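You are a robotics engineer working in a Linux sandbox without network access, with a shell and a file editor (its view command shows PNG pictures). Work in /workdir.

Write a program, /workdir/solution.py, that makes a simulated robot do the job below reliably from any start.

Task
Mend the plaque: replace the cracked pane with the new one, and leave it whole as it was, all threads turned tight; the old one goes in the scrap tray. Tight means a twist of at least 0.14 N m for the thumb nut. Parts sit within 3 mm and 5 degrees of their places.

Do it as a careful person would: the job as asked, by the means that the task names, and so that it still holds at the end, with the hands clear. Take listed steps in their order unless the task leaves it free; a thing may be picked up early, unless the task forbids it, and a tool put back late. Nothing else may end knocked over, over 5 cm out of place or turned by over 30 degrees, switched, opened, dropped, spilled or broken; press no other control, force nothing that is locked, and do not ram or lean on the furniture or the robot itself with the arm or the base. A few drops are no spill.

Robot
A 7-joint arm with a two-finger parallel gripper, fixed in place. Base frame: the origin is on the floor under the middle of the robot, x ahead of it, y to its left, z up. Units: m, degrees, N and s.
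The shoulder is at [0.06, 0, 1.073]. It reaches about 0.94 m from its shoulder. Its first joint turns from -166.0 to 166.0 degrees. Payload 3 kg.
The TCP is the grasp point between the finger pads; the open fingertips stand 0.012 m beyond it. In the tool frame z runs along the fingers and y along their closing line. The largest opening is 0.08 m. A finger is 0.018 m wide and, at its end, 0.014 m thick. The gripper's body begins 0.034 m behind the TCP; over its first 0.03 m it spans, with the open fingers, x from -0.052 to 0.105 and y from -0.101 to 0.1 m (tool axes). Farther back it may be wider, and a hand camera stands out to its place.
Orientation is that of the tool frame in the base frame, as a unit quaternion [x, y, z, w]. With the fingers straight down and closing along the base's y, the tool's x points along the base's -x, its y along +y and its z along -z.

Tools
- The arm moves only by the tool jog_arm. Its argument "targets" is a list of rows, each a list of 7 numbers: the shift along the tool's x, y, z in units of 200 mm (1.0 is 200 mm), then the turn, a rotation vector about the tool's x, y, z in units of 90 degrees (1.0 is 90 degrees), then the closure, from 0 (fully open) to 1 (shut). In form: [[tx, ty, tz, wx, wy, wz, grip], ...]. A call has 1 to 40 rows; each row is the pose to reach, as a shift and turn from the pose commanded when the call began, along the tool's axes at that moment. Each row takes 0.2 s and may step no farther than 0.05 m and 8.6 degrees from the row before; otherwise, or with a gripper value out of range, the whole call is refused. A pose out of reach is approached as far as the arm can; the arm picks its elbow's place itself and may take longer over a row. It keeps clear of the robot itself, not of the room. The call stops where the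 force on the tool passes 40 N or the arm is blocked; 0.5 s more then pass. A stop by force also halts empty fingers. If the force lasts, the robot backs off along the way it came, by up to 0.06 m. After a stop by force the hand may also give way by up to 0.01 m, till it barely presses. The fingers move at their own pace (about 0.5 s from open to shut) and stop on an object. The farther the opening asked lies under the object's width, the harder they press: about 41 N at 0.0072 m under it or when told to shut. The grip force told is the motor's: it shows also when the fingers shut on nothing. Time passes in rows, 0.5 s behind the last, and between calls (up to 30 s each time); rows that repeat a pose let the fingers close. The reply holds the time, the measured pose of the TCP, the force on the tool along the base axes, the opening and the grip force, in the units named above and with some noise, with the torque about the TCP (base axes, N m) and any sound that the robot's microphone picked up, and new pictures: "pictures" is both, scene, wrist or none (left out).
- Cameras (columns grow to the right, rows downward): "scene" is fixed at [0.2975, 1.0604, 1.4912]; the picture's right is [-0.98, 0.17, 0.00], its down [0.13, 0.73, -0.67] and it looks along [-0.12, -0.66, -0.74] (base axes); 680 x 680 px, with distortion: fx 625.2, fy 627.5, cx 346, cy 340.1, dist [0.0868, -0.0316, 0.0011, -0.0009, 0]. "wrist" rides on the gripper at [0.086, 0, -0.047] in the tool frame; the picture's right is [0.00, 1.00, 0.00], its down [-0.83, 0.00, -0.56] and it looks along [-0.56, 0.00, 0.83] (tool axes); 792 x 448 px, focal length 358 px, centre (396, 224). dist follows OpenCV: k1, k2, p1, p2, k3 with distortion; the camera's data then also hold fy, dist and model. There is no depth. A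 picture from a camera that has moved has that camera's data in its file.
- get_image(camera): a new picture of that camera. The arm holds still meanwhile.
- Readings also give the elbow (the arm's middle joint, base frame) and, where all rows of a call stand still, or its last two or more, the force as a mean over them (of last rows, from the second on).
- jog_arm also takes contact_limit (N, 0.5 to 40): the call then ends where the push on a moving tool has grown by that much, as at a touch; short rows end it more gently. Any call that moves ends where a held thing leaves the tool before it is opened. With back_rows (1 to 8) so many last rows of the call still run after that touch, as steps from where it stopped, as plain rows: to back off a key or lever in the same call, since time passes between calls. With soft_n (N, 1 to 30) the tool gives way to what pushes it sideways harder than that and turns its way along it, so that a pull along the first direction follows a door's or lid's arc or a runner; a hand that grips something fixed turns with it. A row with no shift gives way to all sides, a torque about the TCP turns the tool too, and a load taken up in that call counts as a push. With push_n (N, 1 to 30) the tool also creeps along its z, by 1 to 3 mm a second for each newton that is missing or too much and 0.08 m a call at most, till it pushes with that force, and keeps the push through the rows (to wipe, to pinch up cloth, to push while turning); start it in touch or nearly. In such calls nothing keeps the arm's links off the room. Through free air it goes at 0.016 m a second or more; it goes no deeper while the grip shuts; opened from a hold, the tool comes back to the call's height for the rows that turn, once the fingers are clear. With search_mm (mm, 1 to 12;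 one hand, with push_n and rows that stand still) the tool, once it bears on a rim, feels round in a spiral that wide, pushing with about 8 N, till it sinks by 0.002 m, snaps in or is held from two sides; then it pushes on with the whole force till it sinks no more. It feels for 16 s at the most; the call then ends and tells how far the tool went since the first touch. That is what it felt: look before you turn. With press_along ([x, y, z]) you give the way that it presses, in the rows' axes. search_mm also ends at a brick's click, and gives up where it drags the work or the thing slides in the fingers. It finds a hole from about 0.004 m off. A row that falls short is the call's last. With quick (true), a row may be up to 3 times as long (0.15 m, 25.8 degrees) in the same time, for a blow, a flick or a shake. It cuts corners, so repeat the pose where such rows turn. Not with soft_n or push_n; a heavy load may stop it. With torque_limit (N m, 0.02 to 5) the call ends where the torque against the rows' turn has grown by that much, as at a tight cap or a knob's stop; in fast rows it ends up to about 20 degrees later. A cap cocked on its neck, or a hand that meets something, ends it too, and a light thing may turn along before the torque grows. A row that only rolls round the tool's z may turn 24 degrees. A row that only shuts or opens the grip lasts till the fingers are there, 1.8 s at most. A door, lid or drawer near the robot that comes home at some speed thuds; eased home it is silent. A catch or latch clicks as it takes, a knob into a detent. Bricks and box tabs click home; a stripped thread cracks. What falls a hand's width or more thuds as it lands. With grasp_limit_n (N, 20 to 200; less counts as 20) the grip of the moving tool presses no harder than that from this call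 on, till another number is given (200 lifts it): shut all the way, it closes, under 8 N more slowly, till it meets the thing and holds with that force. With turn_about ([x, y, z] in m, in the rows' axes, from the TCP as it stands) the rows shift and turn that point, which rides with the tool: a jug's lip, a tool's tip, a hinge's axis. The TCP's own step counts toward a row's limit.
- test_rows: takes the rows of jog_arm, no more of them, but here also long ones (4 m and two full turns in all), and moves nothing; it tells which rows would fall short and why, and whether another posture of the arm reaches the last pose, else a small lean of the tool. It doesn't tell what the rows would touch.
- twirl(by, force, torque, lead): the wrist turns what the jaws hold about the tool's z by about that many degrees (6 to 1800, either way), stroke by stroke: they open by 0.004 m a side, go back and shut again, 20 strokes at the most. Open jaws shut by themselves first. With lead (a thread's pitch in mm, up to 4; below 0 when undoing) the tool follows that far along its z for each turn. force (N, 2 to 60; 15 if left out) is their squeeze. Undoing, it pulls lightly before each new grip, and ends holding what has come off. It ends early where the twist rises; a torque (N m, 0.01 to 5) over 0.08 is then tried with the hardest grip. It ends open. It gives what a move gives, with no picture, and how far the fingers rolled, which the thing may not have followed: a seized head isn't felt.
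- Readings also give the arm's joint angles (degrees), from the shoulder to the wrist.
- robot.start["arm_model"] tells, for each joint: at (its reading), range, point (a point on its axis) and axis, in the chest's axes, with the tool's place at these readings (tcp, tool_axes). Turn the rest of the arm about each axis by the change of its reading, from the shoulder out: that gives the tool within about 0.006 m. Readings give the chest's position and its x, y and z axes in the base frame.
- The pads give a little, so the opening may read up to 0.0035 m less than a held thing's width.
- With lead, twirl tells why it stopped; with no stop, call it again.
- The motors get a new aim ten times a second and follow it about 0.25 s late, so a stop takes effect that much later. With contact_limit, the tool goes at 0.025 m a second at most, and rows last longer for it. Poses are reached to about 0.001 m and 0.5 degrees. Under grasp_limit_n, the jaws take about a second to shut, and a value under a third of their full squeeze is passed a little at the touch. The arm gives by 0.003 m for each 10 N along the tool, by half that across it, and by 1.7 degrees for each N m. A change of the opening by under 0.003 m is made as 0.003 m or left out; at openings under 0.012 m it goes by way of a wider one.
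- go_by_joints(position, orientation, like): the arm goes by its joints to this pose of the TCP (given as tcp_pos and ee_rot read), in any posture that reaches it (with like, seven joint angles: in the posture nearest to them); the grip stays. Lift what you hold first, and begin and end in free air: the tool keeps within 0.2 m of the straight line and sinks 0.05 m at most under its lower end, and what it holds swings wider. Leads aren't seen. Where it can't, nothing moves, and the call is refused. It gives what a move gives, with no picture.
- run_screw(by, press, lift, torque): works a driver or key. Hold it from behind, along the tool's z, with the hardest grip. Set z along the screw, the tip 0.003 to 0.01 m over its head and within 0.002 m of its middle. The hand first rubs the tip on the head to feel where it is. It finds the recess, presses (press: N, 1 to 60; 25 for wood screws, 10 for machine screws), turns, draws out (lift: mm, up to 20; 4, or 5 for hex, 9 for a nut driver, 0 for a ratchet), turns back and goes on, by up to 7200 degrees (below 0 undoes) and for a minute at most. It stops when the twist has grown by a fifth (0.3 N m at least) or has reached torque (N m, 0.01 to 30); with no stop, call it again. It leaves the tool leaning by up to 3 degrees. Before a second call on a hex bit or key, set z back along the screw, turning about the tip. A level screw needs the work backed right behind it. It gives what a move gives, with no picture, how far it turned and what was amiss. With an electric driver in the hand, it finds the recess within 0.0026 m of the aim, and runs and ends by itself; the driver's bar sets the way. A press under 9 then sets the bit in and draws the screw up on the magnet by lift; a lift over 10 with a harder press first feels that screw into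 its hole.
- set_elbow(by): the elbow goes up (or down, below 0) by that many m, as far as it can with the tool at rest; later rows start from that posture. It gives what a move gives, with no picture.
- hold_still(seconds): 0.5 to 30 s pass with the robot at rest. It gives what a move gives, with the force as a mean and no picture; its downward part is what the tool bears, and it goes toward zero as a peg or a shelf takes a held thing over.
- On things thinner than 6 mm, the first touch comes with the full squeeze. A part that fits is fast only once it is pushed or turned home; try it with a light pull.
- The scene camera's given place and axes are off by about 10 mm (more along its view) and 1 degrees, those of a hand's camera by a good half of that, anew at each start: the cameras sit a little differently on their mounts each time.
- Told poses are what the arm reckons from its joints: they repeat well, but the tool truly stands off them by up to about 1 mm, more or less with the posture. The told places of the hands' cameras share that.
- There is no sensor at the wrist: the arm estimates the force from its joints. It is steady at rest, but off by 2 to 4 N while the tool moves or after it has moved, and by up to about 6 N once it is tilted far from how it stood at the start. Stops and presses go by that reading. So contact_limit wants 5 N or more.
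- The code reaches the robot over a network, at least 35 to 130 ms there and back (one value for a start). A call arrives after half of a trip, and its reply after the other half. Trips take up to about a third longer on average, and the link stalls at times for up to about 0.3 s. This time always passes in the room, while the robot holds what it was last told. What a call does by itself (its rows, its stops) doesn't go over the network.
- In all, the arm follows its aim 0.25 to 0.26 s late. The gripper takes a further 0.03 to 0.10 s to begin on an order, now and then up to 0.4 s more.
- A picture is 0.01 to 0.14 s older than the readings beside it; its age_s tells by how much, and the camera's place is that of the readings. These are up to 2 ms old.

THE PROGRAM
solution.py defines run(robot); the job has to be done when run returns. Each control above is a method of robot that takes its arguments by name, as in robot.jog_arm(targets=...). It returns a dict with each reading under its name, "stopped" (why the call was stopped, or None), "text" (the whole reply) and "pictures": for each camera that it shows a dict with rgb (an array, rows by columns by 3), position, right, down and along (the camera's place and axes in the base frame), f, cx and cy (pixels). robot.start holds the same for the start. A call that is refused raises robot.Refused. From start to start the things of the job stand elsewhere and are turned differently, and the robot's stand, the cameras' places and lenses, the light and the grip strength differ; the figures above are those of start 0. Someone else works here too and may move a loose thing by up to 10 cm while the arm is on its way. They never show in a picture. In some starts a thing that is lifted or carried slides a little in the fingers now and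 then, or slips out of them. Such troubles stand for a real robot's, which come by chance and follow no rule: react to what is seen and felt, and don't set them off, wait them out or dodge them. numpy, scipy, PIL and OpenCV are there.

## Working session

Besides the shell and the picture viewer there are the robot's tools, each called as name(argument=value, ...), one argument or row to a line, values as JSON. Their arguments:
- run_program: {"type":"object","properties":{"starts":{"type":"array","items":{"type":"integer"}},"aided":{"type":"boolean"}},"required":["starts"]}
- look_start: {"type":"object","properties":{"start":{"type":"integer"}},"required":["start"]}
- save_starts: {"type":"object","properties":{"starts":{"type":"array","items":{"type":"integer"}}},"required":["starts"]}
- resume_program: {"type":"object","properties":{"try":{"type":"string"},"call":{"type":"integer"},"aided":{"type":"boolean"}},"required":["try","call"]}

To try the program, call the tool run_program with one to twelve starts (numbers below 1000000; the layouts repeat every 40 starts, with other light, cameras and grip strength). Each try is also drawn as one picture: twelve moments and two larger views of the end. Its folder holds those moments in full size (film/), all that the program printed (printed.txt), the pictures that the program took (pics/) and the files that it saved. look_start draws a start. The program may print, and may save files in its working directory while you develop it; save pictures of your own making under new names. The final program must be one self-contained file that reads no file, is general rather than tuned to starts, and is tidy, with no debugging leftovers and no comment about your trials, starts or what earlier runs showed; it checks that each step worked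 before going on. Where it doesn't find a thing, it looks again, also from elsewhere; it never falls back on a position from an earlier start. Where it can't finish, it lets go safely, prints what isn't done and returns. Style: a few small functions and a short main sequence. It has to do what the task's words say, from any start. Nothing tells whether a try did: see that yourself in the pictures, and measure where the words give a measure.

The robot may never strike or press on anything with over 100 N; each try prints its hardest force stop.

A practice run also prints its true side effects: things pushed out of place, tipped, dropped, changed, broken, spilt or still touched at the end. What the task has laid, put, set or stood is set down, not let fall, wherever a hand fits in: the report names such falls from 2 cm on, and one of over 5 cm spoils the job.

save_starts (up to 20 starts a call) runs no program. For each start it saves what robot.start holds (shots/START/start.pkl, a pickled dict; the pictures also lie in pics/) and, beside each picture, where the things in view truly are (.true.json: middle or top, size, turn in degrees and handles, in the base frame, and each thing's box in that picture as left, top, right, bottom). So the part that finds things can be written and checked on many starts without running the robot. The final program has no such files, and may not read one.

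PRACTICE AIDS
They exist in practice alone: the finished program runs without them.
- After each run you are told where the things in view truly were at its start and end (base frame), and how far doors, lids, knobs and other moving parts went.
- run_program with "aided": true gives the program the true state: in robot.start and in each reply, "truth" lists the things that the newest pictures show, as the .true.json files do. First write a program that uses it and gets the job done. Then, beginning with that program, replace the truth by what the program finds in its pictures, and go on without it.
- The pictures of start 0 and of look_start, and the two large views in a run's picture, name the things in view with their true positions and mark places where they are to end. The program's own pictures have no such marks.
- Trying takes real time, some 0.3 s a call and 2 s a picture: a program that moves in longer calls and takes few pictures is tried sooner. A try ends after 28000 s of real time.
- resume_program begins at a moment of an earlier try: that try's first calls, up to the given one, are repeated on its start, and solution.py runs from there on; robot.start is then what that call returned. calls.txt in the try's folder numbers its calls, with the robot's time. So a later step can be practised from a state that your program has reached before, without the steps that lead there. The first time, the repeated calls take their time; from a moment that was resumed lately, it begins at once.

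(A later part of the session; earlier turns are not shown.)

```bash
cd /workdir && cat src/c_arm.py
```

```text
# ---------------------------------------------------------------- the arm

class Arm:
    """The robot, moved by absolute poses of its tool."""

    def __init__(self, robot):
        self.robot = robot
        self.mount = np.eye(4)
        self.gap = min(robot.start["finger_gap"], 0.08)
        self.shoulder = np.add(robot.start["chest position"], robot.start["arm_model"]["point"][0])
        self.take(robot.start)

    def take(self, reply):
        self.reply = reply
        self.pose = shift(*reply["tcp_pos"]) @ turn(*Rotation.from_quat(reply["ee_rot"]).as_rotvec(degrees=True))
        self.aim = self.pose
        return reply["stopped"] or ""

    def follow(self, waypoints, step=0.04, swing=8.0, **options):
        """Jog through (pose, gap) pairs. With a contact_limit, tells whether something was met."""
        rows, last = [], self.aim
        for pose, gap in waypoints:
            way = between(last, pose)
            count = 1 + int(max(np.linalg.norm(way[:3, 3]) / step, np.linalg.norm(rotvec(way)) / swing))
            rows += [(last @ shift(*way[:3, 3] * k / count) @ turn(*rotvec(way) * k / count), gap)
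                     for k in range(1, count + 1)]
            last = pose
        for first in range(0, len(rows), 40):
            part = rows[first:first + 40]
            ways = [(between(self.aim, pose), gap) for pose, gap in part]
            targets = [np.r_[way[:3, 3] / 0.2, rotvec(way) / 90, 1 - gap / 0.08].round(6).tolist() for way, gap in ways]
            stop = self.take(self.robot.jog_arm(targets=targets, **options))
            self.gap = part[-1][1]
            if "force" in stop and "contact_limit" in options:
                return True
            if stop or "out of reach" in self.reply["text"]:
                raise Trouble(stop or "a pose is out of reach")
            self.aim = part[-1][0]
        return False

    def move(self, *poses, **options):
        return self.follow([(pose, self.gap) for pose in poses], **options)

    def grip(self, gap):
        self.follow([(self.aim, gap)] * 2)
        return self.reply["finger_gap"]

    def rise(self, by):
        self.move(shift(z=by) @ self.aim, step=0.015)

    def holds(self, least=0.002, most=0.08):
        return self.reply["grasp_force"] > 5 and least < self.reply["finger_gap"] < most

    def touch(self, depth):
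        """Sink till something is met twice at one height, and return that height of the tool over the bench."""
        goal, last = shift(z=-depth) @ self.aim, np.inf
        for _ in range(8):
            if not self.move(goal, step=0.001, contact_limit=5):
                break
            height = self.pose[2, 3]
            self.aim = shift(z=height - goal[2, 3]) @ goal
            if abs(height - last) < 0.001:
                return height - BENCH_HEIGHT
            last = height
        raise Trouble("the hand met nothing")

    def let_go(self):
        """Set down what the fingers hold, and draw them clear."""
        self.take(self.robot.hold_still(seconds=0.5))
        if self.holds():
            with suppress(Trouble):
                self.touch(self.pose[2, 3] - BENCH_HEIGHT)
        with suppress(Trouble):
            self.grip(0.036)
            self.move(self.aim @ shift(z=-0.025), step=0.005)
        with suppress(Trouble):
            self.rise(max(0.0, BENCH_HEIGHT + 0.16 - self.pose[2, 3]))

    def travel(self, pose, like):
        """Go by the joints, to a posture like the one given."""
        stop = self.take(self.robot.go_by_joints(
            position=pose[:3, 3].tolist(), orientation=Rotation.from_matrix(pose[:3, :3]).as_quat().tolist(),
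            like=[float(angle) for angle in like]))
        if stop:
            raise Trouble(stop)
        self.aim = pose

    def come_round(self, point):
        """Go to a point; if the robot's own body bars the way, pass behind it and come from the right."""
        with suppress(self.robot.Refused):
            return self.travel(*self.upright(point, 0))
        for _ in range(8):
            x, y, _ = self.aim[:3, 3] - self.shoulder
            back = self.shoulder + apply(turn(z=np.degrees(np.arctan2(y, x)) + 10), [0.5, 0, 0.03])
            with suppress(Trouble):
                self.move(self.upright(back, self.reply["joint angles"][6])[0])
            with suppress(self.robot.Refused):
                self.travel(*self.upright(self.shoulder + [0.2, -0.35, 0.13], 0))
                break
        return self.travel(*self.upright(point, 0))

    def upright(self, point, roll):
        """The pose with the fingers down at a point, leaning only where the reach asks it, and its joint angles."""
        x, y, z = point - self.shoulder
        for lean in np.radians(np.arange(0, 30, 0.25)):
            wrist = complex(np.hypot(x, y), z) + complex(-0.088, 0.207) * np.exp(1j * lean)
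            if abs(wrist) < 0.713:
                break
        else:
            raise Trouble("a place is out of reach")
        upper, fore, span = 0.3266, 0.3928, abs(wrist)
        bow = np.degrees(np.arccos((upper ** 2 + span ** 2 - fore ** 2) / (2 * upper * span)))
        shoulder = 75.4 - np.angle(wrist, deg=True) - bow
        elbow = 206.8 - np.degrees(np.arccos((upper ** 2 + fore ** 2 - span ** 2) / (2 * upper * fore)))
        heading, lean = np.degrees([np.arctan2(y, x), lean])
        pose = shift(*point) @ turn(z=heading) @ turn(y=180 - lean) @ turn(z=roll)
        return pose, [heading, shoulder, 0, elbow, 0, 180 + lean - shoulder - elbow, roll]

    def view(self, rows=345):
        """A picture of the hand's camera; the rows left out show the fingers."""
        return View(self.robot.get_image(camera="wrist")["pictures"]["wrist"], self.mount, rows)

    def look(self, frame, height, rolls=(90, -90)):
        """Views from a height over a frame's origin, with the wrist at each of the rolls."""
        views = []
        for roll in sorted(rolls, reverse=bool(self.reply["joint angles"][6] > np.mean(rolls))):
            self.travel(*self.upright(apply(frame, [0, 0, height]), roll))
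            views.append(self.view())
        return views
```

```bash
cd /workdir && cat src/d_job.py
```

```text
# ---------------------------------------------------------------- finding the things

def red(view):
    return (view.rgb[..., 0] > 1.8 * view.rgb[..., 1] + 5).astype(np.uint8)


def without_red(view):
    view.rgb[cv2.dilate(cv2.erode(red(view), np.ones((5, 5))), np.ones((15, 15))) > 0] = np.nan
    return view


def only_red(view):
    view.rgb[:] = 200 * cv2.morphologyEx(red(view), cv2.MORPH_CLOSE, np.ones((9, 9)))[..., None]
    return view


def find_plaque(arm, bench):
    """Find the plaque, and learn from its photo how the hand's camera sits."""
    foot = shift(*arm.shoulder[:2], BENCH_HEIGHT)
    scene = without_red(View(arm.robot.get_image(camera="scene")["pictures"]["scene"]))
    places = [match([scene], PLAQUE, foot, 0.85, range(0, 360, 5), 0.0025)[0]]
    places += [foot @ turn(z=heading) @ shift(0.68) for heading in (60, 25, -10, -45, 95)]
    for place in places:
        way = between(foot, place)[:2, 3]
        way *= np.clip(np.linalg.norm(way) - 0.06, 0.45, 0.72) / np.linalg.norm(way)
        arm.come_round(apply(foot, [*way, 0.3]))
        views = [without_red(arm.view())]
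        guess, _ = match(views, PLAQUE, place, 0.3, range(0, 360, 4), 0.002)
        guess, score = match(views, PLAQUE, guess, 0.01, range(-3, 4), 0.001)
        if score > 0.45:
            stations = ((0, 90), (-0.06, 0), (0.06, 0), (0, -90), (0, -180))
            views = [arm.look(guess @ shift(x), 0.12, [roll])[0] for x, roll in stations]
            plaque, mount, share = fit_photo(views, guess)
            plaque, score = match(views, FITTED_PANE, plaque, 0.008, (0, 180), 0.001)
            if share > 0.6 and score > 0.35:
                bench.plaque, arm.mount, _ = fit_photo(views, plaque, mount)
                bench.nuts = [bench.plaque @ shift(*stud, NUT_SEAT_Z) for stud in STUDS]
                return
    raise Trouble("the plaque was not found")


def view_plaque(arm, bench):
    """Look at the plaque, which has some play in its cradle, and note where it now lies."""
    views = arm.look(bench.plaque, 0.17)
    plaque, _, share = fit_photo(views, bench.plaque, arm.mount)
    if share > 0.5:
        bench.plaque = plaque
    return views


def search(arm, name, near, find, height=0.17, rolls=(90, -90)):
    """Look for a thing from over a place and from round it; find(views, place) gives a pose and a score."""
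    for x, y in ((0, 0), (0.1, 0), (-0.1, 0), (0, 0.08), (0.2, 0.04), (-0.2, 0.04)):
        place = near @ shift(x, y)
        with suppress(Trouble, arm.robot.Refused):
            for _ in range(3):
                pose, score = find(arm.look(place, height, rolls), place)
                way = between(place, pose)[:2, 3]
                if score > 0.42 and np.linalg.norm(way) < 0.025:
                    return pose
                if score < 0.3 or np.linalg.norm(way) < 0.01:
                    break
                place = place @ shift(*way)
    raise Trouble(f"the {name} was not found")


# ---------------------------------------------------------------- the nuts

NUT_OPEN, NUT_LOOSE, NUT_SHUT = 0.036, 0.028, 0.016
NUT_GRIP_Z, NUT_HOVER_Z, NUT_CARRY_Z = 0.0145, 0.027, 0.077
NUT_SPOTS = ((0.115, -0.02), (0.115, -0.116), (0.115, -0.068))
TIGHT = 0.18
# The open fingers and the gripper's body, as boxes in the tool's frame: middle and half size.
HAND = (((0, 0, -0.011), (0.009, 0.034, 0.023)), ((0.0265, 0, -0.064), (0.0785, 0.101, 0.03)))


def other_nuts(bench, number):
    return bench.nuts[:number] + bench.nuts[number + 1:]


def note_nut(bench, number, pose, floor=0.0):
    bench.nuts[number] = bench.plaque @ shift(*between(bench.plaque, pose)[:2, 3], floor)


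def find_nut(arm, bench, number):
    nut = search(arm, "thumb nut", bench.nuts[number],
                 lambda views, place: locate_nut(views, place, other_nuts(bench, number)), 0.13, (90, 0, -90, -180))
    note_nut(bench, number, nut)
    return nut


def clearest_grasp(arm, bench, number, nut):
    """The grasp of a loose nut, and its joint angles, that keeps the hand clear of the things around.

    A lying nut is best taken squarely, with its hole pointing away from the hand's camera.
    """
    outlines = [(bench.plaque, line) for line in PLAQUE + [arch(NUT_SEAT_Z), rings(NUT_HOLE, STUD_Z, STUDS)]]
    outlines += [(bench.tray, *TRAY)] + [(other, rings(NUT_WIDTH, NUT_HEIGHT)) for other in other_nuts(bench, number)]
    points = np.vstack([apply(frame, np.c_[flat.real, flat.imag, np.full(len(flat), z)])
                        for frame, (flat, _, z) in outlines])
    lying = abs(nut[2, 2]) < 0.5
    lowest = nut[:3, 3] + [0, 0, NUT_GRIP_Z - (NUT_WIDTH if lying else NUT_HEIGHT) / 2]
    choices = []
    for lift, roll in product((0, 0.0055), range(-200, 101, 5)):
        pose, like = arm.upright(lowest + [0, 0, lift], roll)
        local, axis = apply(np.linalg.inv(pose), points), between(pose, nut)[:3, 2]
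        room = min((abs(local - middle) - half).max(1).min() for middle, half in HAND)
        if lying:
            merits = axis[0] > 0.97, -lift, abs(axis).max()
        else:
            merits = -lift, min(room, 0.008), -abs(roll + 90)
        choices.append(((min(room, 0.001), merits), pose, like))
    return max(choices, key=lambda choice: choice[0])[1:]


def close_on_nut(arm, pose, gap):
    """Lower the open fingers to a pose and shut them. Tells whether they hold a nut."""
    if arm.move(pose, step=0.003, contact_limit=8):
        raise Trouble("the fingers met something on the way to a nut")
    arm.grip(gap)
    return arm.holds(NUT_HEIGHT - 0.003)


def pick_nut(arm, bench, number, nut):
    """Grip a loose nut. Returns where its hole points, in the tool's axes."""
    pose, like = clearest_grasp(arm, bench, number, nut)
    arm.travel(shift(z=0.09) @ pose, like)
    arm.grip(NUT_OPEN)
    arm.move(shift(z=0.025) @ pose, step=0.02)
    if nut_scores([arm.view(None)], nut, nut[:3, 3] + NUDGES).max() < 0.25 or not close_on_nut(arm, pose, 0):
        raise Trouble("a nut is no longer where it was seen")
    return -between(pose, nut)[:3, 2]


def carry_nut(arm, bench, number, *poses):
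    way = [shift(z=max(0.0, BENCH_HEIGHT + NUT_CARRY_Z - arm.aim[2, 3])) @ arm.aim]
    if arm.reply["joint angles"][6] > 0:
        way.append(arm.upright(way[0][:3, 3], 0)[0])
    try:
        arm.move(*way, *poses, step=0.02, grasp_limit_n=200)
    finally:
        note_nut(bench, number, arm.pose)
    if not arm.holds(NUT_HEIGHT - 0.003):
        raise Trouble("a nut has left the fingers")


def park_nut(arm, bench, number):
    down = bench.plaque @ shift(*NUT_SPOTS[number]) @ turn(x=180)
    carry_nut(arm, bench, number, shift(z=NUT_CARRY_Z) @ down, shift(z=NUT_HOVER_Z) @ down)
    arm.touch(0.02)
    arm.grip(NUT_OPEN)
    arm.rise(0.1)


def tip_nut(arm, bench, number, spot):
    """Set the held nut down at the bench's edge, on the side that faced away from the hand's camera."""
    down = turn(z=90) @ turn(x=180)
    inland, low = spot @ shift(0.075, 0.045), spot @ shift(z=NUT_HOVER_Z)
    carry_nut(arm, bench, number, inland @ shift(z=NUT_CARRY_Z) @ down, inland @ shift(z=NUT_HOVER_Z) @ down,
              low @ down, low @ turn(x=85) @ down)
    arm.touch(0.022)
    arm.grip(NUT_OPEN)
    arm.rise(0.04)
    arm.move(spot @ shift(z=0.12) @ down)


def spot_at_bench_edge(arm, bench):
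    """A spot so near the bench's front edge that the hand can lie level there."""
    guess = bench.plaque @ shift(-0.2, -0.16)
    edge, score = match(arm.look(guess, 0.15), BENCH_EDGE, guess, 0.04, np.arange(-2, 2.1, 0.5), 0.001)
    if score < 0.35:
        raise Trouble("the bench's edge was not found")
    return guess @ shift(y=between(guess, edge)[1, 3] + 0.022)


def stand_nut_up(arm, bench, number):
    """Find a loose nut and, a quarter turn at a time, bring it to stand on its hole. Returns its pose."""
    for _ in range(6):
        nut = find_nut(arm, bench, number)
        if nut[2, 2] > 0.5:
            return nut
        spot = spot_at_bench_edge(arm, bench)
        hole = pick_nut(arm, bench, number, nut)
        if min(hole[0], hole[2]) < -0.9:
            tip_nut(arm, bench, number, spot)
        else:
            park_nut(arm, bench, number)
    raise Trouble("a nut does not stand upright")


def spin_nut(arm, strokes, way):
    """Turn the nut between the fingers by half turns: way 1 does it up, way -1 undoes it."""
    waypoints, pose, press = [], arm.aim, 0.001 * (way > 0)
    for _ in range(strokes):
        waypoints += [(pose, NUT_SHUT)]
        waypoints += [(shift(z=-press - way * PITCH * angle / 360) @ pose @ turn(z=way * angle), NUT_SHUT)
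                      for angle in (0, 90, 180, 180)]
        waypoints += [(waypoints[-1][0], NUT_LOOSE)]
        pose = shift(z=-way * PITCH / 2) @ pose
        waypoints += [(pose @ turn(z=way * angle), NUT_LOOSE) for angle in (180, 90, 0)]
    arm.follow(waypoints, swing=23.9)


def tighten_nut(arm):
    spin_nut(arm, 10, 1)
    if "torque asked" not in arm.take(arm.robot.twirl(by=900, force=60, lead=1e3 * PITCH, torque=TIGHT)):
        raise Trouble("a nut does not come tight")
    arm.grip(NUT_OPEN)
    arm.rise(0.12)


def unscrew_nut(arm, stud):
    pose, like = arm.upright(apply(stud, [0, 0, NUT_SEAT_Z + NUT_GRIP_Z]), 45)
    arm.travel(shift(z=0.05) @ pose, like)
    arm.grip(NUT_OPEN)
    if not close_on_nut(arm, pose, NUT_SHUT):
        raise Trouble("the fingers missed a nut")
    spin_nut(arm, 11, -1)
    if "come off" not in arm.take(arm.robot.twirl(by=-720, force=20, lead=-1e3 * PITCH, torque=1.0)):
        raise Trouble("a nut did not come off")
    arm.gap = NUT_SHUT


def remove_nut(arm, bench, number):
    """Bring a nut from its stud, or from where it fell, to a spot beside the plaque."""
    nut, stud = find_nut(arm, bench, number), bench.plaque @ shift(*STUDS[number])
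    if distance(bench.nuts[number], stud) < 0.007:
        unscrew_nut(arm, stud)
    else:
        pick_nut(arm, bench, number, nut)
    park_nut(arm, bench, number)


def nut_over_seat(arm, bench, number):
    """How far the nut on a stud stands over its seat; None where the stud is bare."""
    views = view_plaque(arm, bench)
    stud = bench.plaque @ shift(*STUDS[number])
    score, rise = max((match(views, nut_shape(NUT_SEAT_Z + rise), stud, 0.003, [0], 0.0004)[1], rise)
                      for rise in np.arange(-0.002, 0.009, 0.0005))
    return rise if score > 0.35 else None


def fit_nut(arm, bench, number):
    if nut_over_seat(arm, bench, number) is not None:
        remove_nut(arm, bench, number)
    pick_nut(arm, bench, number, stand_nut_up(arm, bench, number))
    pose, _ = arm.upright(apply(bench.plaque, [*STUDS[number], NUT_SEAT_Z + NUT_GRIP_Z]), -135)
    carry_nut(arm, bench, number, shift(z=NUT_CARRY_Z - NUT_SEAT_Z - NUT_GRIP_Z) @ pose)
    if abs(arm.touch(0.025) - STUD_Z - NUT_GRIP_Z) > 0.0025:
        park_nut(arm, bench, number)
        raise Trouble("a nut met its stud at the wrong height")
    tighten_nut(arm)
    rise = nut_over_seat(arm, bench, number)
    if rise is None or rise > 0.0035:
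        raise Trouble("a nut is not down on the pane")
    note_nut(bench, number, pose, NUT_SEAT_Z)


# ---------------------------------------------------------------- the panes

FAR_STUD_Y = STUDS[0][1]
EDGE_TO_HOLE = PANE_LENGTH / 2 + FAR_STUD_Y


def edge_pose(pivot, length, angle, slope=None, gap=None, depth=0.012):
    """The tool's pose with a pane's straight edge on the lower finger pad, depth from the fingertip.

    The edge lies length from the pivot (y, z) and is raised about it by angle. The fingers point down
    by slope (along the pane if left out) and are open by gap (pinching the edge if left out).
    """
    slope = angle if slope is None else slope
    if gap is None:
        skew = np.radians(slope - angle)
        gap = (0.0035 + 0.0143 * np.sin(skew)) / np.cos(skew)
    return (shift(0, *pivot) @ turn(x=-angle) @ shift(y=-length) @ turn(x=angle - slope)
            @ shift(0, depth - 0.012, gap / 2) @ turn(x=-90) @ turn(y=15))


def reach_edge(arm, pane, pose, gap):
    """Bring the open fingers round a pane's straight edge."""
    x, y, _ = (pane @ pose)[:3, 3] - arm.shoulder
    arm.travel(pane @ shift(0, -0.02, 0.09) @ pose, [np.degrees(np.arctan2(y, x)) + 10, 25, 0, 140, -105, 35, 40])
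    arm.grip(gap)
    arm.move(pane @ shift(0, -0.02) @ pose, step=0.02)
    arm.move(pane @ pose, step=0.005)


def carry_pane(arm, *poses, **options):
    arm.move(*poses, **options)
    if not arm.holds(most=PANE_THICK + 0.002):
        raise Trouble("the pane is not in the fingers")


def slide_pane(arm, pane, goal, spot, wobble):
    """Press two fingertips on a spot of the pane and slide it to the goal, then feel round in a spiral."""
    pose, like = arm.upright(spot + [0, 0, 0.006], 0)
    arm.travel(shift(z=0.07) @ pose, like)
    arm.grip(0.024)
    arm.move(shift(z=0.018) @ pose, step=0.02)
    arm.touch(0.035)
    arm.rise(-0.003)
    spiral = [shift(0.00008 * k * np.cos(0.6 * k), 0.00008 * k * np.sin(0.6 * k), -0.00005 * k)
              for k in range(32 if wobble else 1)]
    arm.move(*[goal @ step @ between(pane, arm.aim) for step in spiral], step=0.003, swing=2, contact_limit=30)
    arm.rise(0.06)


def settle_pane(arm, goal, heights, prop_y, play):
    """Slide a pane that lies near the goal till it rests there, at the first of the heights.

    It is pressed at prop_y, over the middle of what bears it. Returns its pose, or None if it isn't there.
    """
    for _ in range(5):
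        views = arm.look(goal, 0.17)
        finds = [(*locate(views, pane_shape(z), goal, 0.07, 20), z) for z in heights]
        pane, score, z = max(finds, key=lambda find: find[1])
        if score < 0.33:
            return None
        if z == heights[0] and score > 0.48 and distance(goal, pane) < play:
            return pane
        spot = apply((goal + pane) / 2, [0, prop_y, z + PANE_THICK])
        slide_pane(arm, pane, goal, spot, wobble=len(heights) > 1)
    raise Trouble("a pane does not come to rest in its place")


def settle_on_plaque(arm, bench):
    view_plaque(arm, bench)
    return settle_pane(arm, bench.plaque, (SEAT_Z, SEAT_Z + 0.005, STUD_Z), np.mean(STUDS, 0)[1], 0.003) is not None


def lift_off_studs(arm, plaque):
    pivot, gap = (FAR_STUD_Y + 0.0065, SEAT_Z), 0.036
    length = PANE_LENGTH / 2 + pivot[0]
    reach_edge(arm, plaque, edge_pose(pivot, length, 0, 52, gap - 0.006, 0.011), gap)
    arm.move(*[plaque @ edge_pose(pivot, length, angle, 52, gap, 0.011) for angle in range(14)],
             *[plaque @ edge_pose(pivot, length, 13.5, slope, gap, 0.011) for slope in np.linspace(52, 19, 9)])
    arm.grip(0)
    carry_pane(arm, *[plaque @ edge_pose((FAR_STUD_Y, 0.0365 + 0.002 * k), EDGE_TO_HOLE, 19 - 0.7 * k)
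                      for k in range(1, 9)])
    arm.rise(0.01)
    carry_pane(arm, *[plaque @ edge_pose((0.087, 0.057), PANE_LENGTH, angle) for angle in np.linspace(14, 68, 10)])


def lay_in_tray(arm, bench):
    """Stand the held pane's tip in the tray, then let its edge down on the lower finger."""
    floor = TRAY_FLOOR_Z + 0.0005
    for _ in range(3):
        carry_pane(arm, bench.tray @ edge_pose((0.097, floor + 0.05), PANE_LENGTH, 68))
        view = only_red(arm.view())
        view.rgb[:, int(view.middle[0]) - 45:int(view.middle[0]) + 45] = np.nan  # the held pane, seen edge on
        seen, score = locate([view], TRAY, bench.tray, 0.13, 30)
        if score < 0.4 or distance(seen, bench.tray) < 0.008:
            break
        bench.tray = seen
    tray = bench.tray
    arm.move(tray @ edge_pose((0.097, floor + 0.012), PANE_LENGTH, 60))
    arm.move(tray @ edge_pose((0.097, floor), PANE_LENGTH, 60), step=0.003, contact_limit=8)
    arm.grip(0.05)
    steps = [(angle, slope, 0.05) for angle, slope in np.linspace((52, 60), (30, 66), 10)]
    steps += [(angle, 66, 0.06) for angle in np.linspace(30, 8, 10)]
    arm.follow([(tray @ edge_pose((0.1035, floor), PANE_LENGTH, *step, 0.017), step[2]) for step in steps])
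    arm.move(tray @ shift(y=-0.01) @ between(tray, arm.aim), step=0.002)
    arm.rise(0.12)


def lift_off_block(arm, pane):
    pivot = (0.068, BLOCK_Z)
    length = PANE_LENGTH / 2 + pivot[0]
    reach_edge(arm, pane, edge_pose(pivot, length, 0, 34, 0.020, 0.011), 0.026)
    arm.move(pane @ edge_pose(pivot, length, 0, 28), step=0.005)
    arm.grip(0)
    carry_pane(arm, *[pane @ edge_pose(pivot, length, *step) for step in np.linspace((3, 26), (16, 16), 4)], step=0.005)
    arm.rise(0.035)


def lay_on_studs(arm, plaque):
    """Hook the held pane's far hole over its stud, then lower the edge."""
    carry_pane(arm, plaque @ edge_pose((FAR_STUD_Y, 0.06), EDGE_TO_HOLE, 18), step=0.025)
    arm.move(plaque @ edge_pose((FAR_STUD_Y, STUD_Z), EDGE_TO_HOLE, 17), step=0.003)
    steps = ((15, 22), (13, 28), (10, 32), (7, 35), (4, 37), (1, 39))
    arm.move(*[plaque @ edge_pose((FAR_STUD_Y, STUD_Z), EDGE_TO_HOLE, *step) for step in steps],
             step=0.004, swing=3, contact_limit=20)
    arm.grip(0.03)
    arm.move(arm.aim @ shift(z=-0.025), step=0.005)
    arm.rise(0.1)


def find_tray(arm, bench):
    bench.tray = search(arm, "scrap tray", bench.plaque @ shift(0.24),
                        lambda views, place: locate(views, TRAY, place, 0.13, 30))


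def scrap_old_pane(arm, bench):
    if settle_on_plaque(arm, bench):
        lift_off_studs(arm, bench.plaque)
        lay_in_tray(arm, bench)
    find_tray(arm, bench)
    if settle_pane(arm, bench.tray, (TRAY_FLOOR_Z, 0.015, TRAY_RIM_Z), 0, 0.03) is None:
        raise Trouble("the cracked pane is not in the tray")


def fit_new_pane(arm, bench):
    if settle_on_plaque(arm, bench):
        return
    block = search(arm, "new pane's block", bench.plaque @ shift(-0.2),
                   lambda views, place: locate(views, BLOCK, place, 0.13, 30))
    pane = settle_pane(arm, block @ shift(y=-0.023), [BLOCK_Z], 0.009, 0.008)
    if pane is None:
        raise Trouble("the new pane is not on its block")
    lift_off_block(arm, pane)
    lay_on_studs(arm, bench.plaque)
    if not settle_on_plaque(arm, bench):
        raise Trouble("the new pane is not on the plaque")


# ---------------------------------------------------------------- the job

def attempt(arm, bench, step, *details):
    """Do a step; after trouble, let go and begin it anew. Tells whether it got done."""
    for _ in range(5):
        try:
            step(arm, bench, *details)
            return True
        except (Trouble, arm.robot.Refused) as trouble:
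            print(f"{step.__name__}: {trouble}")
            arm.let_go()
    return False


def run(robot):
    arm, bench = Arm(robot), SimpleNamespace(plaque=None, tray=None, nuts=None)
    steps = [("find the plaque", find_plaque), ("find the scrap tray", find_tray)]
    steps += [(f"take off nut {number + 1}", remove_nut, number) for number in (0, 1, 2)]
    steps += [("scrap the cracked pane", scrap_old_pane), ("fit the new pane", fit_new_pane)]
    steps += [(f"do up nut {number + 1}", fit_nut, number) for number in (2, 1, 0)]
    while steps and attempt(arm, bench, *steps[0][1:]):
        steps.pop(0)
    print("Not done: " + ", ".join(step[0] for step in steps) if steps else "The plaque is mended.")
```

```bash
cd /workdir && cat src/a_head.py src/b_see.py src/c_arm.py src/d_job.py > solution.py && python -c "import solution" && (python -m pyflakes solution.py 2>&1 | head) ; grep -n "truth\|open(" solution.py; wc solution.py; awk 'length>120' solution.py
```

```text
python3.13: No module named pyflakes
  841  4636 37427 solution.py
        return guess @ shift(*x[:2] / 1e3) @ turn(z=x[2]), shift(*x[3:6] / 1e3) @ turn(*x[6:]) if mount is None else mount
```

run_program(
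  starts=[1040,1041,1042,1043,1045,1046,1047,1048,1049,1050,1051,1052],
  aided=false,
)

```text
start 1040: the program ran to its end; ended at 928 s after 274 calls; force stops 0; side effects: none; picture: runs/032_start1040/film.png
truly, at the start (base frame, m): new pane middle [0.155, 0.707, 0.752], turned -45.0 degrees; thumb nut middle [0.213, 0.55, 0.765], turned -45.0 degrees; thumb nut middle [0.281, 0.482, 0.765], turned -45.0 degrees; thumb nut middle [0.346, 0.615, 0.765], turned -45.0 degrees; cracked pane middle [0.297, 0.566, 0.756], turned -45.0 degrees; scrap top [0.467, 0.396, 0.724], turned -45.0 degrees; scrap tray middle [0.467, 0.396, 0.733], turned -45.0 degrees; brass hanger middle [0.634, 0.161, 0.735], turned -45.0 degrees; wall bumper middle [0.651, 0.212, 0.735], turned -45.0 degrees; wall bumper middle [0.685, 0.246, 0.735], turned -45.0 degrees; wall bumper middle [0.685, 0.178, 0.735], turned -45.0 degrees; wall bumper middle [0.719, 0.212, 0.735], turned -45.0 degrees; left steel tab middle [0.758, 0.098, 0.746], turned to 100.0 degrees (shut 0.0, open 100.0); arched plaque middle [0.297, 0.566, 0.742], turned -45.0 degrees
truly, at the end (base frame, m): new pane middle [0.298, 0.566, 0.756], turned -45.0 degrees; thumb nut middle [0.214, 0.55, 0.765], turned -42.0 degrees; thumb nut middle [0.282, 0.483, 0.765], turned -7.0 degrees; thumb nut middle [0.346, 0.615, 0.765], turned -24.0 degrees; cracked pane middle [0.484, 0.412, 0.726], turned -45.0 degrees; scrap top [0.471, 0.401, 0.724], turned -45.0 degrees; arched plaque middle [0.297, 0.566, 0.742], turned -45.0 degrees; scrap tray middle [0.471, 0.401, 0.733], turned -45.0 degrees; large picture frame middle [0.604, 0.676, 0.727], turned 138.0 degrees; grey frame glass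 middle [0.604, 0.676, 0.727], turned 138.0 degrees; spotted backing board middle [0.604, 0.676, 0.724], turned 138.0 degrees; silver pickup picture middle [0.382, 0.912, 0.72], its own corners [[0.222, 0.904, 0.72], [0.347, 0.755, 0.72], [0.543, 0.919, 0.72], [0.417, 1.068, 0.72]], 100% lying open; purple brochure page middle [0.405, 0.917, 0.72], its own corners [[0.366, 0.746, 0.72], [0.579, 0.942, 0.72], [0.444, 1.089, 0.72], [0.23, 0.893, 0.721]], 100% lying open; black pickup picture middle [0.416, 0.922, 0.721], its own corners [[0.385, 0.742, 0.72], [0.595, 0.952, 0.72], [0.447, 1.101, 0.72], [0.237, 0.891, 0.721]], 100% lying open
truly, parts that move: left steel tab turns from 0 (shut) to 100 (open) degrees: 100 at the start, 100 to 100 on the way, 100 at the end
The plaque is mended.

start 1041: the program ran to its end; ended at 965 s after 310 calls; force stops 0; side effects: none; picture: runs/032_start1041/film.png
truly, at the start (base frame, m): new pane middle [0.261, 0.742, 0.752], turned -45.0 degrees; thumb nut middle [0.319, 0.586, 0.765], turned -45.0 degrees; thumb nut middle [0.387, 0.518, 0.765], turned -45.0 degrees; thumb nut middle [0.452, 0.65, 0.765], turned -45.0 degrees; cracked pane middle [0.403, 0.601, 0.756], turned -45.0 degrees; scrap top [0.605, 0.442, 0.724], turned -38.0 degrees; scrap tray middle [0.605, 0.442, 0.733], turned -38.0 degrees; arched plaque middle [0.403, 0.601, 0.742], turned -45.0 degrees
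truly, at the end (base frame, m): new pane middle [0.404, 0.601, 0.756], turned -45.0 degrees; thumb nut middle [0.319, 0.585, 0.765], turned -11.0 degrees; thumb nut middle [0.388, 0.518, 0.765], turned -12.0 degrees; thumb nut middle [0.451, 0.65, 0.765], turned -14.0 degrees; cracked pane middle [0.619, 0.461, 0.726], turned -38.0 degrees; scrap top [0.609, 0.447, 0.724], turned -38.0 degrees; arched plaque middle [0.403, 0.601, 0.742], turned -45.0 degrees; scrap tray middle [0.609, 0.447, 0.733], turned -38.0 degrees; large picture frame middle [0.71, 0.711, 0.727], turned 138.0 degrees; grey frame glass middle [0.71, 0.711, 0.727], turned 138.0 degrees; spotted backing board middle [0.71, 0.711, 0.724], turned 138.0 degrees; silver pickup picture middle [0.488, 0.947, 0.72], its own corners [[0.328, 0.94, 0.72], [0.453, 0.79, 0.72], [0.649, 0.954, 0.72], [0.523, 1.104, 0.72]], 100% lying open; purple brochure page middle [0.511, 0.953, 0.72], its own corners [[0.472, 0.781, 0.72], [0.685, 0.977, 0.72], [0.55, 1.124, 0.72], [0.336, 0.928, 0.721]], 100% lying open; black pickup picture middle [0.522, 0.957, 0.721], its own corners [[0.491, 0.778, 0.72], [0.701, 0.988, 0.72], [0.553, 1.136, 0.72], [0.343, 0.926, 0.721]], 100% lying open
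fit_nut: a nut is no longer where it was seen
The plaque is mended.

start 1042: the program ran to its end; ended at 905 s after 274 calls; force stops 0; side effects: none; picture: runs/032_start1042/film.png
truly, at the start (base frame, m): new pane middle [0.297, 0.707, 0.752], turned -45.0 degrees; thumb nut middle [0.355, 0.55, 0.765], turned -45.0 degrees; thumb nut middle [0.423, 0.482, 0.765], turned -45.0 degrees; thumb nut middle [0.487, 0.615, 0.765], turned -45.0 degrees; cracked pane middle [0.438, 0.566, 0.756], turned -45.0 degrees; scrap top [0.608, 0.396, 0.724], turned -45.0 degrees; scrap tray middle [0.608, 0.396, 0.733], turned -45.0 degrees; arched plaque middle [0.438, 0.566, 0.742], turned -45.0 degrees
truly, at the end (base frame, m): new pane middle [0.439, 0.567, 0.756], turned -44.0 degrees; thumb nut middle [0.355, 0.55, 0.765], turned -39.0 degrees; thumb nut middle [0.424, 0.483, 0.765], turned -20.0 degrees; thumb nut middle [0.486, 0.616, 0.765], turned -18.0 degrees; cracked pane middle [0.624, 0.411, 0.726], turned -45.0 degrees; scrap top [0.611, 0.4, 0.724], turned -45.0 degrees; arched plaque middle [0.438, 0.566, 0.742], turned -44.0 degrees; scrap tray middle [0.611, 0.4, 0.733], turned -45.0 degrees; large picture frame middle [0.746, 0.676, 0.727], turned 138.0 degrees; grey frame glass middle [0.746, 0.676, 0.727], turned 138.0 degrees; spotted backing board middle [0.746, 0.676, 0.724], turned 138.0 degrees; silver pickup picture middle [0.524, 0.912, 0.72], its own corners [[0.363, 0.904, 0.72], [0.489, 0.755, 0.72], [0.684, 0.919, 0.72], [0.559, 1.068, 0.72]], 100% lying open; purple brochure page middle [0.546, 0.917, 0.72], its own corners [[0.507, 0.746, 0.72], [0.721, 0.942, 0.72], [0.586, 1.089, 0.72], [0.372, 0.893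, 0.721]], 100% lying open; black pickup picture middle [0.558, 0.922, 0.721], its own corners [[0.527, 0.742, 0.72], [0.737, 0.952, 0.72], [0.588, 1.101, 0.72], [0.378, 0.891, 0.721]], 100% lying open
The plaque is mended.

start 1043: the program ran to its end; ended at 46 s after 35 calls; force stops 0; side effects: none; picture: runs/032_start1043/film.png
truly, at the start (base frame, m): new pane middle [0.297, 0.707, 0.752], turned -45.0 degrees; thumb nut middle [0.355, 0.55, 0.765], turned -45.0 degrees; thumb nut middle [0.423, 0.482, 0.765], turned -45.0 degrees; thumb nut middle [0.487, 0.614, 0.765], turned -45.0 degrees; cracked pane middle [0.438, 0.566, 0.756], turned -45.0 degrees; scrap top [0.628, 0.389, 0.724], turned -36.0 degrees
truly, at the end (base frame, m): new pane middle [0.297, 0.707, 0.752], turned -45.0 degrees; thumb nut middle [0.355, 0.55, 0.765], turned -45.0 degrees; thumb nut middle [0.423, 0.482, 0.765], turned -45.0 degrees; thumb nut middle [0.487, 0.614, 0.765], turned -45.0 degrees; cracked pane middle [0.438, 0.566, 0.756], turned -45.0 degrees; scrap top [0.628, 0.389, 0.724], turned -36.0 degrees; wall bumper middle [0.793, 0.211, 0.735], turned -45.0 degrees; brass hanger middle [0.776, 0.161, 0.735], turned -45.0 degrees; wall bumper middle [0.827, 0.245, 0.735], turned -45.0 degrees; wall bumper middle [0.827, 0.177, 0.735], turned -45.0 degrees; wall bumper middle [0.861, 0.211, 0.735], turned -45.0 degrees; left steel tab middle [0.9, 0.097, 0.746], turned to 100.0 degrees (shut 0.0, open 100.0); scrap tray middle [0.628, 0.389, 0.733], turned -36.0 degrees; far left steel tab middle [0.978, 0.115, 0.746], turned to 100.0 degrees (shut 0.0, open 100.0); blue frame middle [0.965, 0.032, 0.731], turned -45.0 degrees
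truly, parts that move: left steel tab turns from 0 (shut) to 100 (open) degrees: 100 at the start, 100 to 100 on the way, 100 at the end; far left steel tab turns from 0 (shut) to 100 (open) degrees: 100 at the start, 100 to 100 on the way, 100 at the end
find_plaque: a place is out of reach
find_plaque: a place is out of reach
find_plaque: a place is out of reach
find_plaque: a place is out of reach
find_plaque: a place is out of reach
Not done: find the plaque, find the scrap tray, take off nut 1, take off nut 2, take off nut 3, scrap the cracked pane, fit the new pane, do up nut 3, do up nut 2, do up nut 1

start 1045: the program ran to its end; ended at 904 s after 274 calls; force stops 0; side effects: none; picture: runs/032_start1045/film.png
truly, at the start (base frame, m): new pane middle [0.66, 0.24, 0.752], turned -90.0 degrees; thumb nut middle [0.59, 0.088, 0.765], turned -90.0 degrees; thumb nut middle [0.59, -0.008, 0.765], turned -90.0 degrees; thumb nut middle [0.729, 0.04, 0.765], turned -90.0 degrees; cracked pane middle [0.66, 0.04, 0.756], turned -90.0 degrees; scrap top [0.669, -0.212, 0.724], turned -85.0 degrees; scrap tray middle [0.669, -0.212, 0.733], turned -85.0 degrees; brass hanger middle [0.612, -0.485, 0.735], turned -90.0 degrees; wall bumper middle [0.66, -0.461, 0.735], turned -90.0 degrees; wall bumper middle [0.66, -0.509, 0.735], turned -90.0 degrees; wall bumper middle [0.708, -0.461, 0.735], turned -90.0 degrees
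truly, at the end (base frame, m): new pane middle [0.661, 0.041, 0.756], turned -89.0 degrees; thumb nut middle [0.59, 0.087, 0.765], turned -24.0 degrees; thumb nut middle [0.59, -0.009, 0.765], turned -41.0 degrees; thumb nut middle [0.729, 0.041, 0.765], turned -67.0 degrees; cracked pane middle [0.691, -0.209, 0.726], turned -85.0 degrees; scrap top [0.674, -0.211, 0.724], turned -85.0 degrees; arched plaque middle [0.66, 0.04, 0.742], turned -90.0 degrees; scrap tray middle [0.674, -0.211, 0.733], turned -85.0 degrees; large picture frame middle [0.955, -0.1, 0.727], turned 93.0 degrees; grey frame glass middle [0.955, -0.1, 0.727], turned 93.0 degrees; spotted backing board middle [0.955, -0.1, 0.724], turned 93.0 degrees; silver pickup picture middle [0.965, 0.224, 0.72], its own corners [[0.847, 0.332, 0.72], [0.83, 0.138, 0.72], [1.084, 0.116, 0.72], [1.101, 0.31, 0.72]], 100% lying open; purple brochure page middle [0.985, 0.212, 0.72], its own corners [[0.836, 0.118, 0.72], [1.126, 0.106, 0.72], [1.134, 0.305, 0.72], [0.845, 0.318, 0.721]], 100% lying open; black pickup picture middle [0.996, 0.207, 0.721], its own corners [[0.848, 0.102, 0.72], [1.145, 0.102, 0.72], [1.145, 0.312, 0.72], [0.848, 0.312, 0.721]], 100% lying open
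The plaque is mended.

start 1046: the program ran to its end; ended at 653 s after 243 calls; force stops 0; side effects: none; picture: runs/032_start1046/film.png
truly, at the start (base frame, m): new pane middle [0.226, 0.778, 0.752], turned -45.0 degrees; thumb nut middle [0.284, 0.621, 0.765], turned -45.0 degrees; thumb nut middle [0.352, 0.553, 0.765], turned -45.0 degrees; thumb nut middle [0.416, 0.685, 0.765], turned -45.0 degrees; cracked pane middle [0.368, 0.636, 0.756], turned -45.0 degrees; scrap top [0.538, 0.469, 0.724], turned -45.0 degrees; scrap tray middle [0.538, 0.469, 0.733], turned -45.0 degrees; arched plaque middle [0.368, 0.636, 0.742], turned -45.0 degrees
truly, at the end (base frame, m): new pane middle [0.358, 0.696, 0.746], turned -41.0 degrees; thumb nut middle [0.401, 0.507, 0.727], turned -110.0 degrees; thumb nut middle [0.367, 0.473, 0.727], turned -103.0 degrees; thumb nut middle [0.435, 0.541, 0.727], turned -103.0 degrees; cracked pane middle [0.555, 0.484, 0.726], turned -46.0 degrees; scrap top [0.542, 0.474, 0.724], turned -45.0 degrees; arched plaque middle [0.368, 0.637, 0.742], turned -45.0 degrees; silver pickup picture middle [0.453, 0.982, 0.72], its own corners [[0.293, 0.975, 0.72], [0.418, 0.826, 0.72], [0.614, 0.989, 0.72], [0.488, 1.139, 0.72]], 100% lying open; purple brochure page middle [0.476, 0.988, 0.72], its own corners [[0.437, 0.816, 0.72], [0.65, 1.012, 0.72], [0.515, 1.16, 0.72], [0.301, 0.964, 0.721]], 100% lying open; black pickup picture middle [0.487, 0.992, 0.721], its own corners [[0.456, 0.813, 0.72], [0.666, 1.023, 0.72], [0.518, 1.171, 0.72], [0.308, 0.961, 0.721]], 100% lying open
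fit_new_pane: stopped in row 9: the held thing left the tool; the commanded pose is now the measured one
fit_new_pane: the new pane is not on its block
fit_new_pane: the new pane is not on its block
fit_new_pane: the new pane is not on its block
fit_new_pane: the new pane is not on its block
Not done: fit the new pane, do up nut 3, do up nut 2, do up nut 1

start 1047: the program ran to its end; ended at 907 s after 274 calls; force stops 0; side effects: none; picture: runs/032_start1047/film.png
truly, at the start (base frame, m): new pane middle [0.368, 0.707, 0.752], turned -45.0 degrees; thumb nut middle [0.426, 0.55, 0.765], turned -45.0 degrees; thumb nut middle [0.494, 0.482, 0.765], turned -45.0 degrees; thumb nut middle [0.558, 0.614, 0.765], turned -45.0 degrees; cracked pane middle [0.509, 0.566, 0.756], turned -45.0 degrees; scrap top [0.679, 0.396, 0.724], turned -45.0 degrees
truly, at the end (base frame, m): new pane middle [0.51, 0.565, 0.756], turned -45.0 degrees; thumb nut middle [0.427, 0.55, 0.765], turned 17.0 degrees; thumb nut middle [0.494, 0.482, 0.765], turned -3.0 degrees; thumb nut middle [0.559, 0.614, 0.765], turned -22.0 degrees; cracked pane middle [0.695, 0.412, 0.726], turned -45.0 degrees; scrap top [0.683, 0.4, 0.724], turned -45.0 degrees; arched plaque middle [0.51, 0.566, 0.742], turned -45.0 degrees; scrap tray middle [0.683, 0.4, 0.733], turned -45.0 degrees; large picture frame middle [0.817, 0.675, 0.727], turned 138.0 degrees; grey frame glass middle [0.817, 0.675, 0.727], turned 138.0 degrees; spotted backing board middle [0.817, 0.675, 0.724], turned 138.0 degrees; silver pickup picture middle [0.595, 0.911, 0.72], its own corners [[0.434, 0.904, 0.72], [0.56, 0.755, 0.72], [0.755, 0.919, 0.72], [0.63, 1.068, 0.72]], 100%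 lying open; purple brochure page middle [0.617, 0.917, 0.72], its own corners [[0.578, 0.745, 0.72], [0.792, 0.941, 0.72], [0.657, 1.089, 0.72], [0.443, 0.893, 0.721]], 100% lying open; black pickup picture middle [0.629, 0.921, 0.721], its own corners [[0.598, 0.742, 0.72], [0.808, 0.952, 0.72], [0.659, 1.101, 0.72], [0.449, 0.891, 0.721]], 100% lying open
The plaque is mended.

start 1048: the program ran to its end; ended at 960 s after 305 calls; force stops 0; side effects: none; picture: runs/032_start1048/film.png
truly, at the start (base frame, m): new pane middle [0.191, 0.742, 0.752], turned -45.0 degrees; thumb nut middle [0.249, 0.585, 0.765], turned -45.0 degrees; thumb nut middle [0.317, 0.518, 0.765], turned -45.0 degrees; thumb nut middle [0.381, 0.65, 0.765], turned -45.0 degrees; cracked pane middle [0.332, 0.601, 0.756], turned -45.0 degrees; scrap top [0.502, 0.431, 0.724], turned -45.0 degrees; arched plaque middle [0.332, 0.601, 0.742], turned -45.0 degrees; scrap tray middle [0.502, 0.431, 0.733], turned -45.0 degrees
truly, at the end (base frame, m): new pane middle [0.333, 0.6, 0.756], turned -45.0 degrees; thumb nut middle [0.249, 0.585, 0.765], turned -32.0 degrees; thumb nut middle [0.317, 0.517, 0.765], turned -14.0 degrees; thumb nut middle [0.381, 0.65, 0.765], turned -26.0 degrees; cracked pane middle [0.519, 0.446, 0.726], turned -45.0 degrees; scrap top [0.505, 0.435, 0.724], turned -45.0 degrees; arched plaque middle [0.333, 0.601, 0.742], turned -45.0 degrees; scrap tray middle [0.505, 0.435, 0.733], turned -45.0 degrees; large picture frame middle [0.64, 0.711, 0.727], turned 138.0 degrees; grey frame glass middle [0.64, 0.711, 0.727], turned 138.0 degrees; spotted backing board middle [0.64, 0.711, 0.724], turned 138.0 degrees; silver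 pickup picture middle [0.418, 0.947, 0.72], its own corners [[0.258, 0.94, 0.72], [0.383, 0.79, 0.72], [0.578, 0.954, 0.72], [0.453, 1.103, 0.72]], 100% lying open; purple brochure page middle [0.441, 0.952, 0.72], its own corners [[0.401, 0.781, 0.72], [0.615, 0.977, 0.72], [0.48, 1.124, 0.72], [0.266, 0.928, 0.721]], 100% lying open; black pickup picture middle [0.452, 0.957, 0.721], its own corners [[0.421, 0.777, 0.72], [0.631, 0.987, 0.72], [0.483, 1.136, 0.72], [0.273, 0.926, 0.721]], 100% lying open
remove_nut: a nut has left the fingers
The plaque is mended.

start 1049: the program ran to its end; ended at 939 s after 274 calls; force stops 0; side effects: none; picture: runs/032_start1049/film.png
truly, at the start (base frame, m): new pane middle [0.261, 0.742, 0.752], turned -45.0 degrees; thumb nut middle [0.319, 0.586, 0.765], turned -45.0 degrees; thumb nut middle [0.387, 0.518, 0.765], turned -45.0 degrees; thumb nut middle [0.452, 0.65, 0.765], turned -45.0 degrees; cracked pane middle [0.403, 0.601, 0.756], turned -45.0 degrees; scrap top [0.573, 0.432, 0.724], turned -45.0 degrees
truly, at the end (base frame, m): new pane middle [0.404, 0.601, 0.756], turned -45.0 degrees; thumb nut middle [0.319, 0.586, 0.765], turned -39.0 degrees; thumb nut middle [0.387, 0.517, 0.765], turned -12.0 degrees; thumb nut middle [0.452, 0.65, 0.765], turned -14.0 degrees; cracked pane middle [0.589, 0.446, 0.726], turned -45.0 degrees; scrap top [0.576, 0.435, 0.724], turned -45.0 degrees; arched plaque middle [0.403, 0.601, 0.742], turned -45.0 degrees; scrap tray middle [0.576, 0.435, 0.733], turned -45.0 degrees; large picture frame middle [0.71, 0.711, 0.727], turned 138.0 degrees; grey frame glass middle [0.71, 0.711, 0.727], turned 138.0 degrees; spotted backing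 board middle [0.71, 0.711, 0.724], turned 138.0 degrees; silver pickup picture middle [0.488, 0.947, 0.72], its own corners [[0.328, 0.94, 0.72], [0.453, 0.79, 0.72], [0.649, 0.954, 0.72], [0.523, 1.104, 0.72]], 100% lying open; purple brochure page middle [0.511, 0.953, 0.72], its own corners [[0.472, 0.781, 0.72], [0.685, 0.977, 0.72], [0.55, 1.124, 0.72], [0.336, 0.928, 0.721]], 100% lying open; black pickup picture middle [0.522, 0.957, 0.721], its own corners [[0.491, 0.778, 0.72], [0.701, 0.988, 0.72], [0.553, 1.136, 0.72], [0.343, 0.926, 0.721]], 100% lying open
The plaque is mended.

start 1050: the program ran to its end; ended at 314 s after 185 calls; force stops 0; side effects: none; picture: runs/032_start1050/film.png
truly, at the start (base frame, m): new pane middle [0.191, 0.672, 0.752], turned -45.0 degrees; thumb nut middle [0.249, 0.515, 0.765], turned -45.0 degrees; thumb nut middle [0.317, 0.447, 0.765], turned -45.0 degrees; thumb nut middle [0.381, 0.579, 0.765], turned -45.0 degrees; cracked pane middle [0.332, 0.53, 0.756], turned -45.0 degrees; scrap top [0.502, 0.361, 0.724], turned -45.0 degrees; arched plaque middle [0.332, 0.53, 0.742], turned -45.0 degrees
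truly, at the end (base frame, m): new pane middle [0.191, 0.672, 0.752], turned -45.0 degrees; thumb nut middle [0.249, 0.515, 0.765], turned -45.0 degrees; thumb nut middle [0.317, 0.447, 0.765], turned -45.0 degrees; thumb nut middle [0.381, 0.579, 0.765], turned -45.0 degrees; cracked pane middle [0.332, 0.53, 0.756], turned -45.0 degrees; scrap top [0.502, 0.361, 0.724], turned -45.0 degrees
truly, parts that move: left steel tab turns from 0 (shut) to 100 (open) degrees: 100 at the start, 100 to 100 on the way, 100 at the end; far left steel tab turns from 0 (shut) to 100 (open) degrees: 100 at the start, 100 to 100 on the way, 100 at the end; near left steel tab turns from 0 (shut) to 100 (open) degrees: 100 at the start, 100 to 100 on the way, 100 at the end; right steel tab turns from 0 (shut) to 100 (open) degrees: 100 at the start, 100 to 100 on the way, 100 at the end; far right steel tab turns from 0 (shut) to 100 (open) degrees: 100 at the start, 100 to 100 on the way, 100 at the end; near right steel tab turns from 0 (shut) to 100 (open) degrees: 100 at the start, 100 to 100 on the way, 100 at the end
find_plaque: the plaque was not found
find_plaque: the plaque was not found
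find_plaque: the plaque was not found
find_plaque: the plaque was not found
find_plaque: the plaque was not found
Not done: find the plaque, find the scrap tray, take off nut 1, take off nut 2, take off nut 3, scrap the cracked pane, fit the new pane, do up nut 3, do up nut 2, do up nut 1

start 1051: the program ran to its end; ended at 1004 s after 315 calls; force stops 0; side effects: none; picture: runs/032_start1051/film.png
truly, at the start (base frame, m): new pane middle [0.155, 0.778, 0.752], turned -45.0 degrees; thumb nut middle [0.214, 0.621, 0.765], turned -45.0 degrees; thumb nut middle [0.281, 0.553, 0.765], turned -45.0 degrees; thumb nut middle [0.346, 0.685, 0.765], turned -45.0 degrees; cracked pane middle [0.297, 0.636, 0.756], turned -45.0 degrees; scrap top [0.467, 0.467, 0.724], turned -45.0 degrees
truly, at the end (base frame, m): new pane middle [0.298, 0.635, 0.756], turned -45.0 degrees; thumb nut middle [0.214, 0.62, 0.765], turned -39.0 degrees; thumb nut middle [0.282, 0.552, 0.765], turned 81.0 degrees; thumb nut middle [0.346, 0.685, 0.765], turned -19.0 degrees; cracked pane middle [0.484, 0.482, 0.726], turned -45.0 degrees; scrap top [0.471, 0.471, 0.724], turned -45.0 degrees; arched plaque middle [0.297, 0.636, 0.742], turned -45.0 degrees; scrap tray middle [0.471, 0.471, 0.733], turned -45.0 degrees; large picture frame middle [0.605, 0.746, 0.727], turned 138.0 degrees; grey frame glass middle [0.605, 0.746, 0.727], turned 138.0 degrees; spotted backing board middle [0.605, 0.746, 0.724], turned 138.0 degrees; silver pickup picture middle [0.383, 0.982, 0.72], its own corners [[0.222, 0.975, 0.72], [0.348, 0.826, 0.72], [0.543, 0.989, 0.72], [0.418, 1.139, 0.72]], 100% lying open; purple brochure page middle [0.405, 0.988, 0.72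], its own corners [[0.366, 0.816, 0.72], [0.58, 1.012, 0.72], [0.445, 1.16, 0.72], [0.231, 0.964, 0.721]], 100% lying open; black pickup picture middle [0.416, 0.992, 0.721], its own corners [[0.386, 0.813, 0.72], [0.596, 1.023, 0.72], [0.447, 1.171, 0.72], [0.237, 0.961, 0.721]], 100% lying open
fit_nut: a nut is no longer where it was seen
The plaque is mended.

start 1052: the program ran to its end; ended at 922 s after 274 calls; force stops 0; side effects: none; picture: runs/032_start1052/film.png
truly, at the start (base frame, m): new pane middle [0.332, 0.672, 0.752], turned -45.0 degrees; thumb nut middle [0.39, 0.515, 0.765], turned -45.0 degrees; thumb nut middle [0.458, 0.447, 0.765], turned -45.0 degrees; thumb nut middle [0.523, 0.579, 0.765], turned -45.0 degrees; cracked pane middle [0.474, 0.53, 0.756], turned -45.0 degrees; scrap top [0.643, 0.361, 0.724], turned -45.0 degrees; arched plaque middle [0.474, 0.53, 0.742], turned -45.0 degrees; scrap tray middle [0.643, 0.361, 0.733], turned -45.0 degrees
truly, at the end (base frame, m): new pane middle [0.475, 0.531, 0.756], turned -45.0 degrees; thumb nut middle [0.391, 0.515, 0.765], turned 29.0 degrees; thumb nut middle [0.459, 0.447, 0.765], turned -7.0 degrees; thumb nut middle [0.523, 0.579, 0.765], turned -13.0 degrees; cracked pane middle [0.661, 0.376, 0.726], turned -45.0 degrees; scrap top [0.648, 0.365, 0.724], turned -45.0 degrees; arched plaque middle [0.475, 0.53, 0.742], turned -45.0 degrees; scrap tray middle [0.648, 0.365, 0.733], turned -45.0 degrees; large picture frame middle [0.781, 0.64, 0.727], turned 138.0 degrees; grey frame glass middle [0.781, 0.64, 0.727], turned 138.0 degrees; spotted backing board middle [0.781, 0.64, 0.724], turned 138.0 degrees; silver pickup picture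 middle [0.559, 0.876, 0.72], its own corners [[0.399, 0.869, 0.72], [0.524, 0.719, 0.72], [0.72, 0.883, 0.72], [0.594, 1.033, 0.72]], 100% lying open; purple brochure page middle [0.582, 0.882, 0.72], its own corners [[0.543, 0.71, 0.72], [0.756, 0.906, 0.72], [0.621, 1.053, 0.72], [0.407, 0.858, 0.721]], 100% lying open; black pickup picture middle [0.593, 0.886, 0.721], its own corners [[0.562, 0.707, 0.72], [0.773, 0.917, 0.72], [0.624, 1.065, 0.72], [0.414, 0.855, 0.721]], 100% lying open
The plaque is mended.
```

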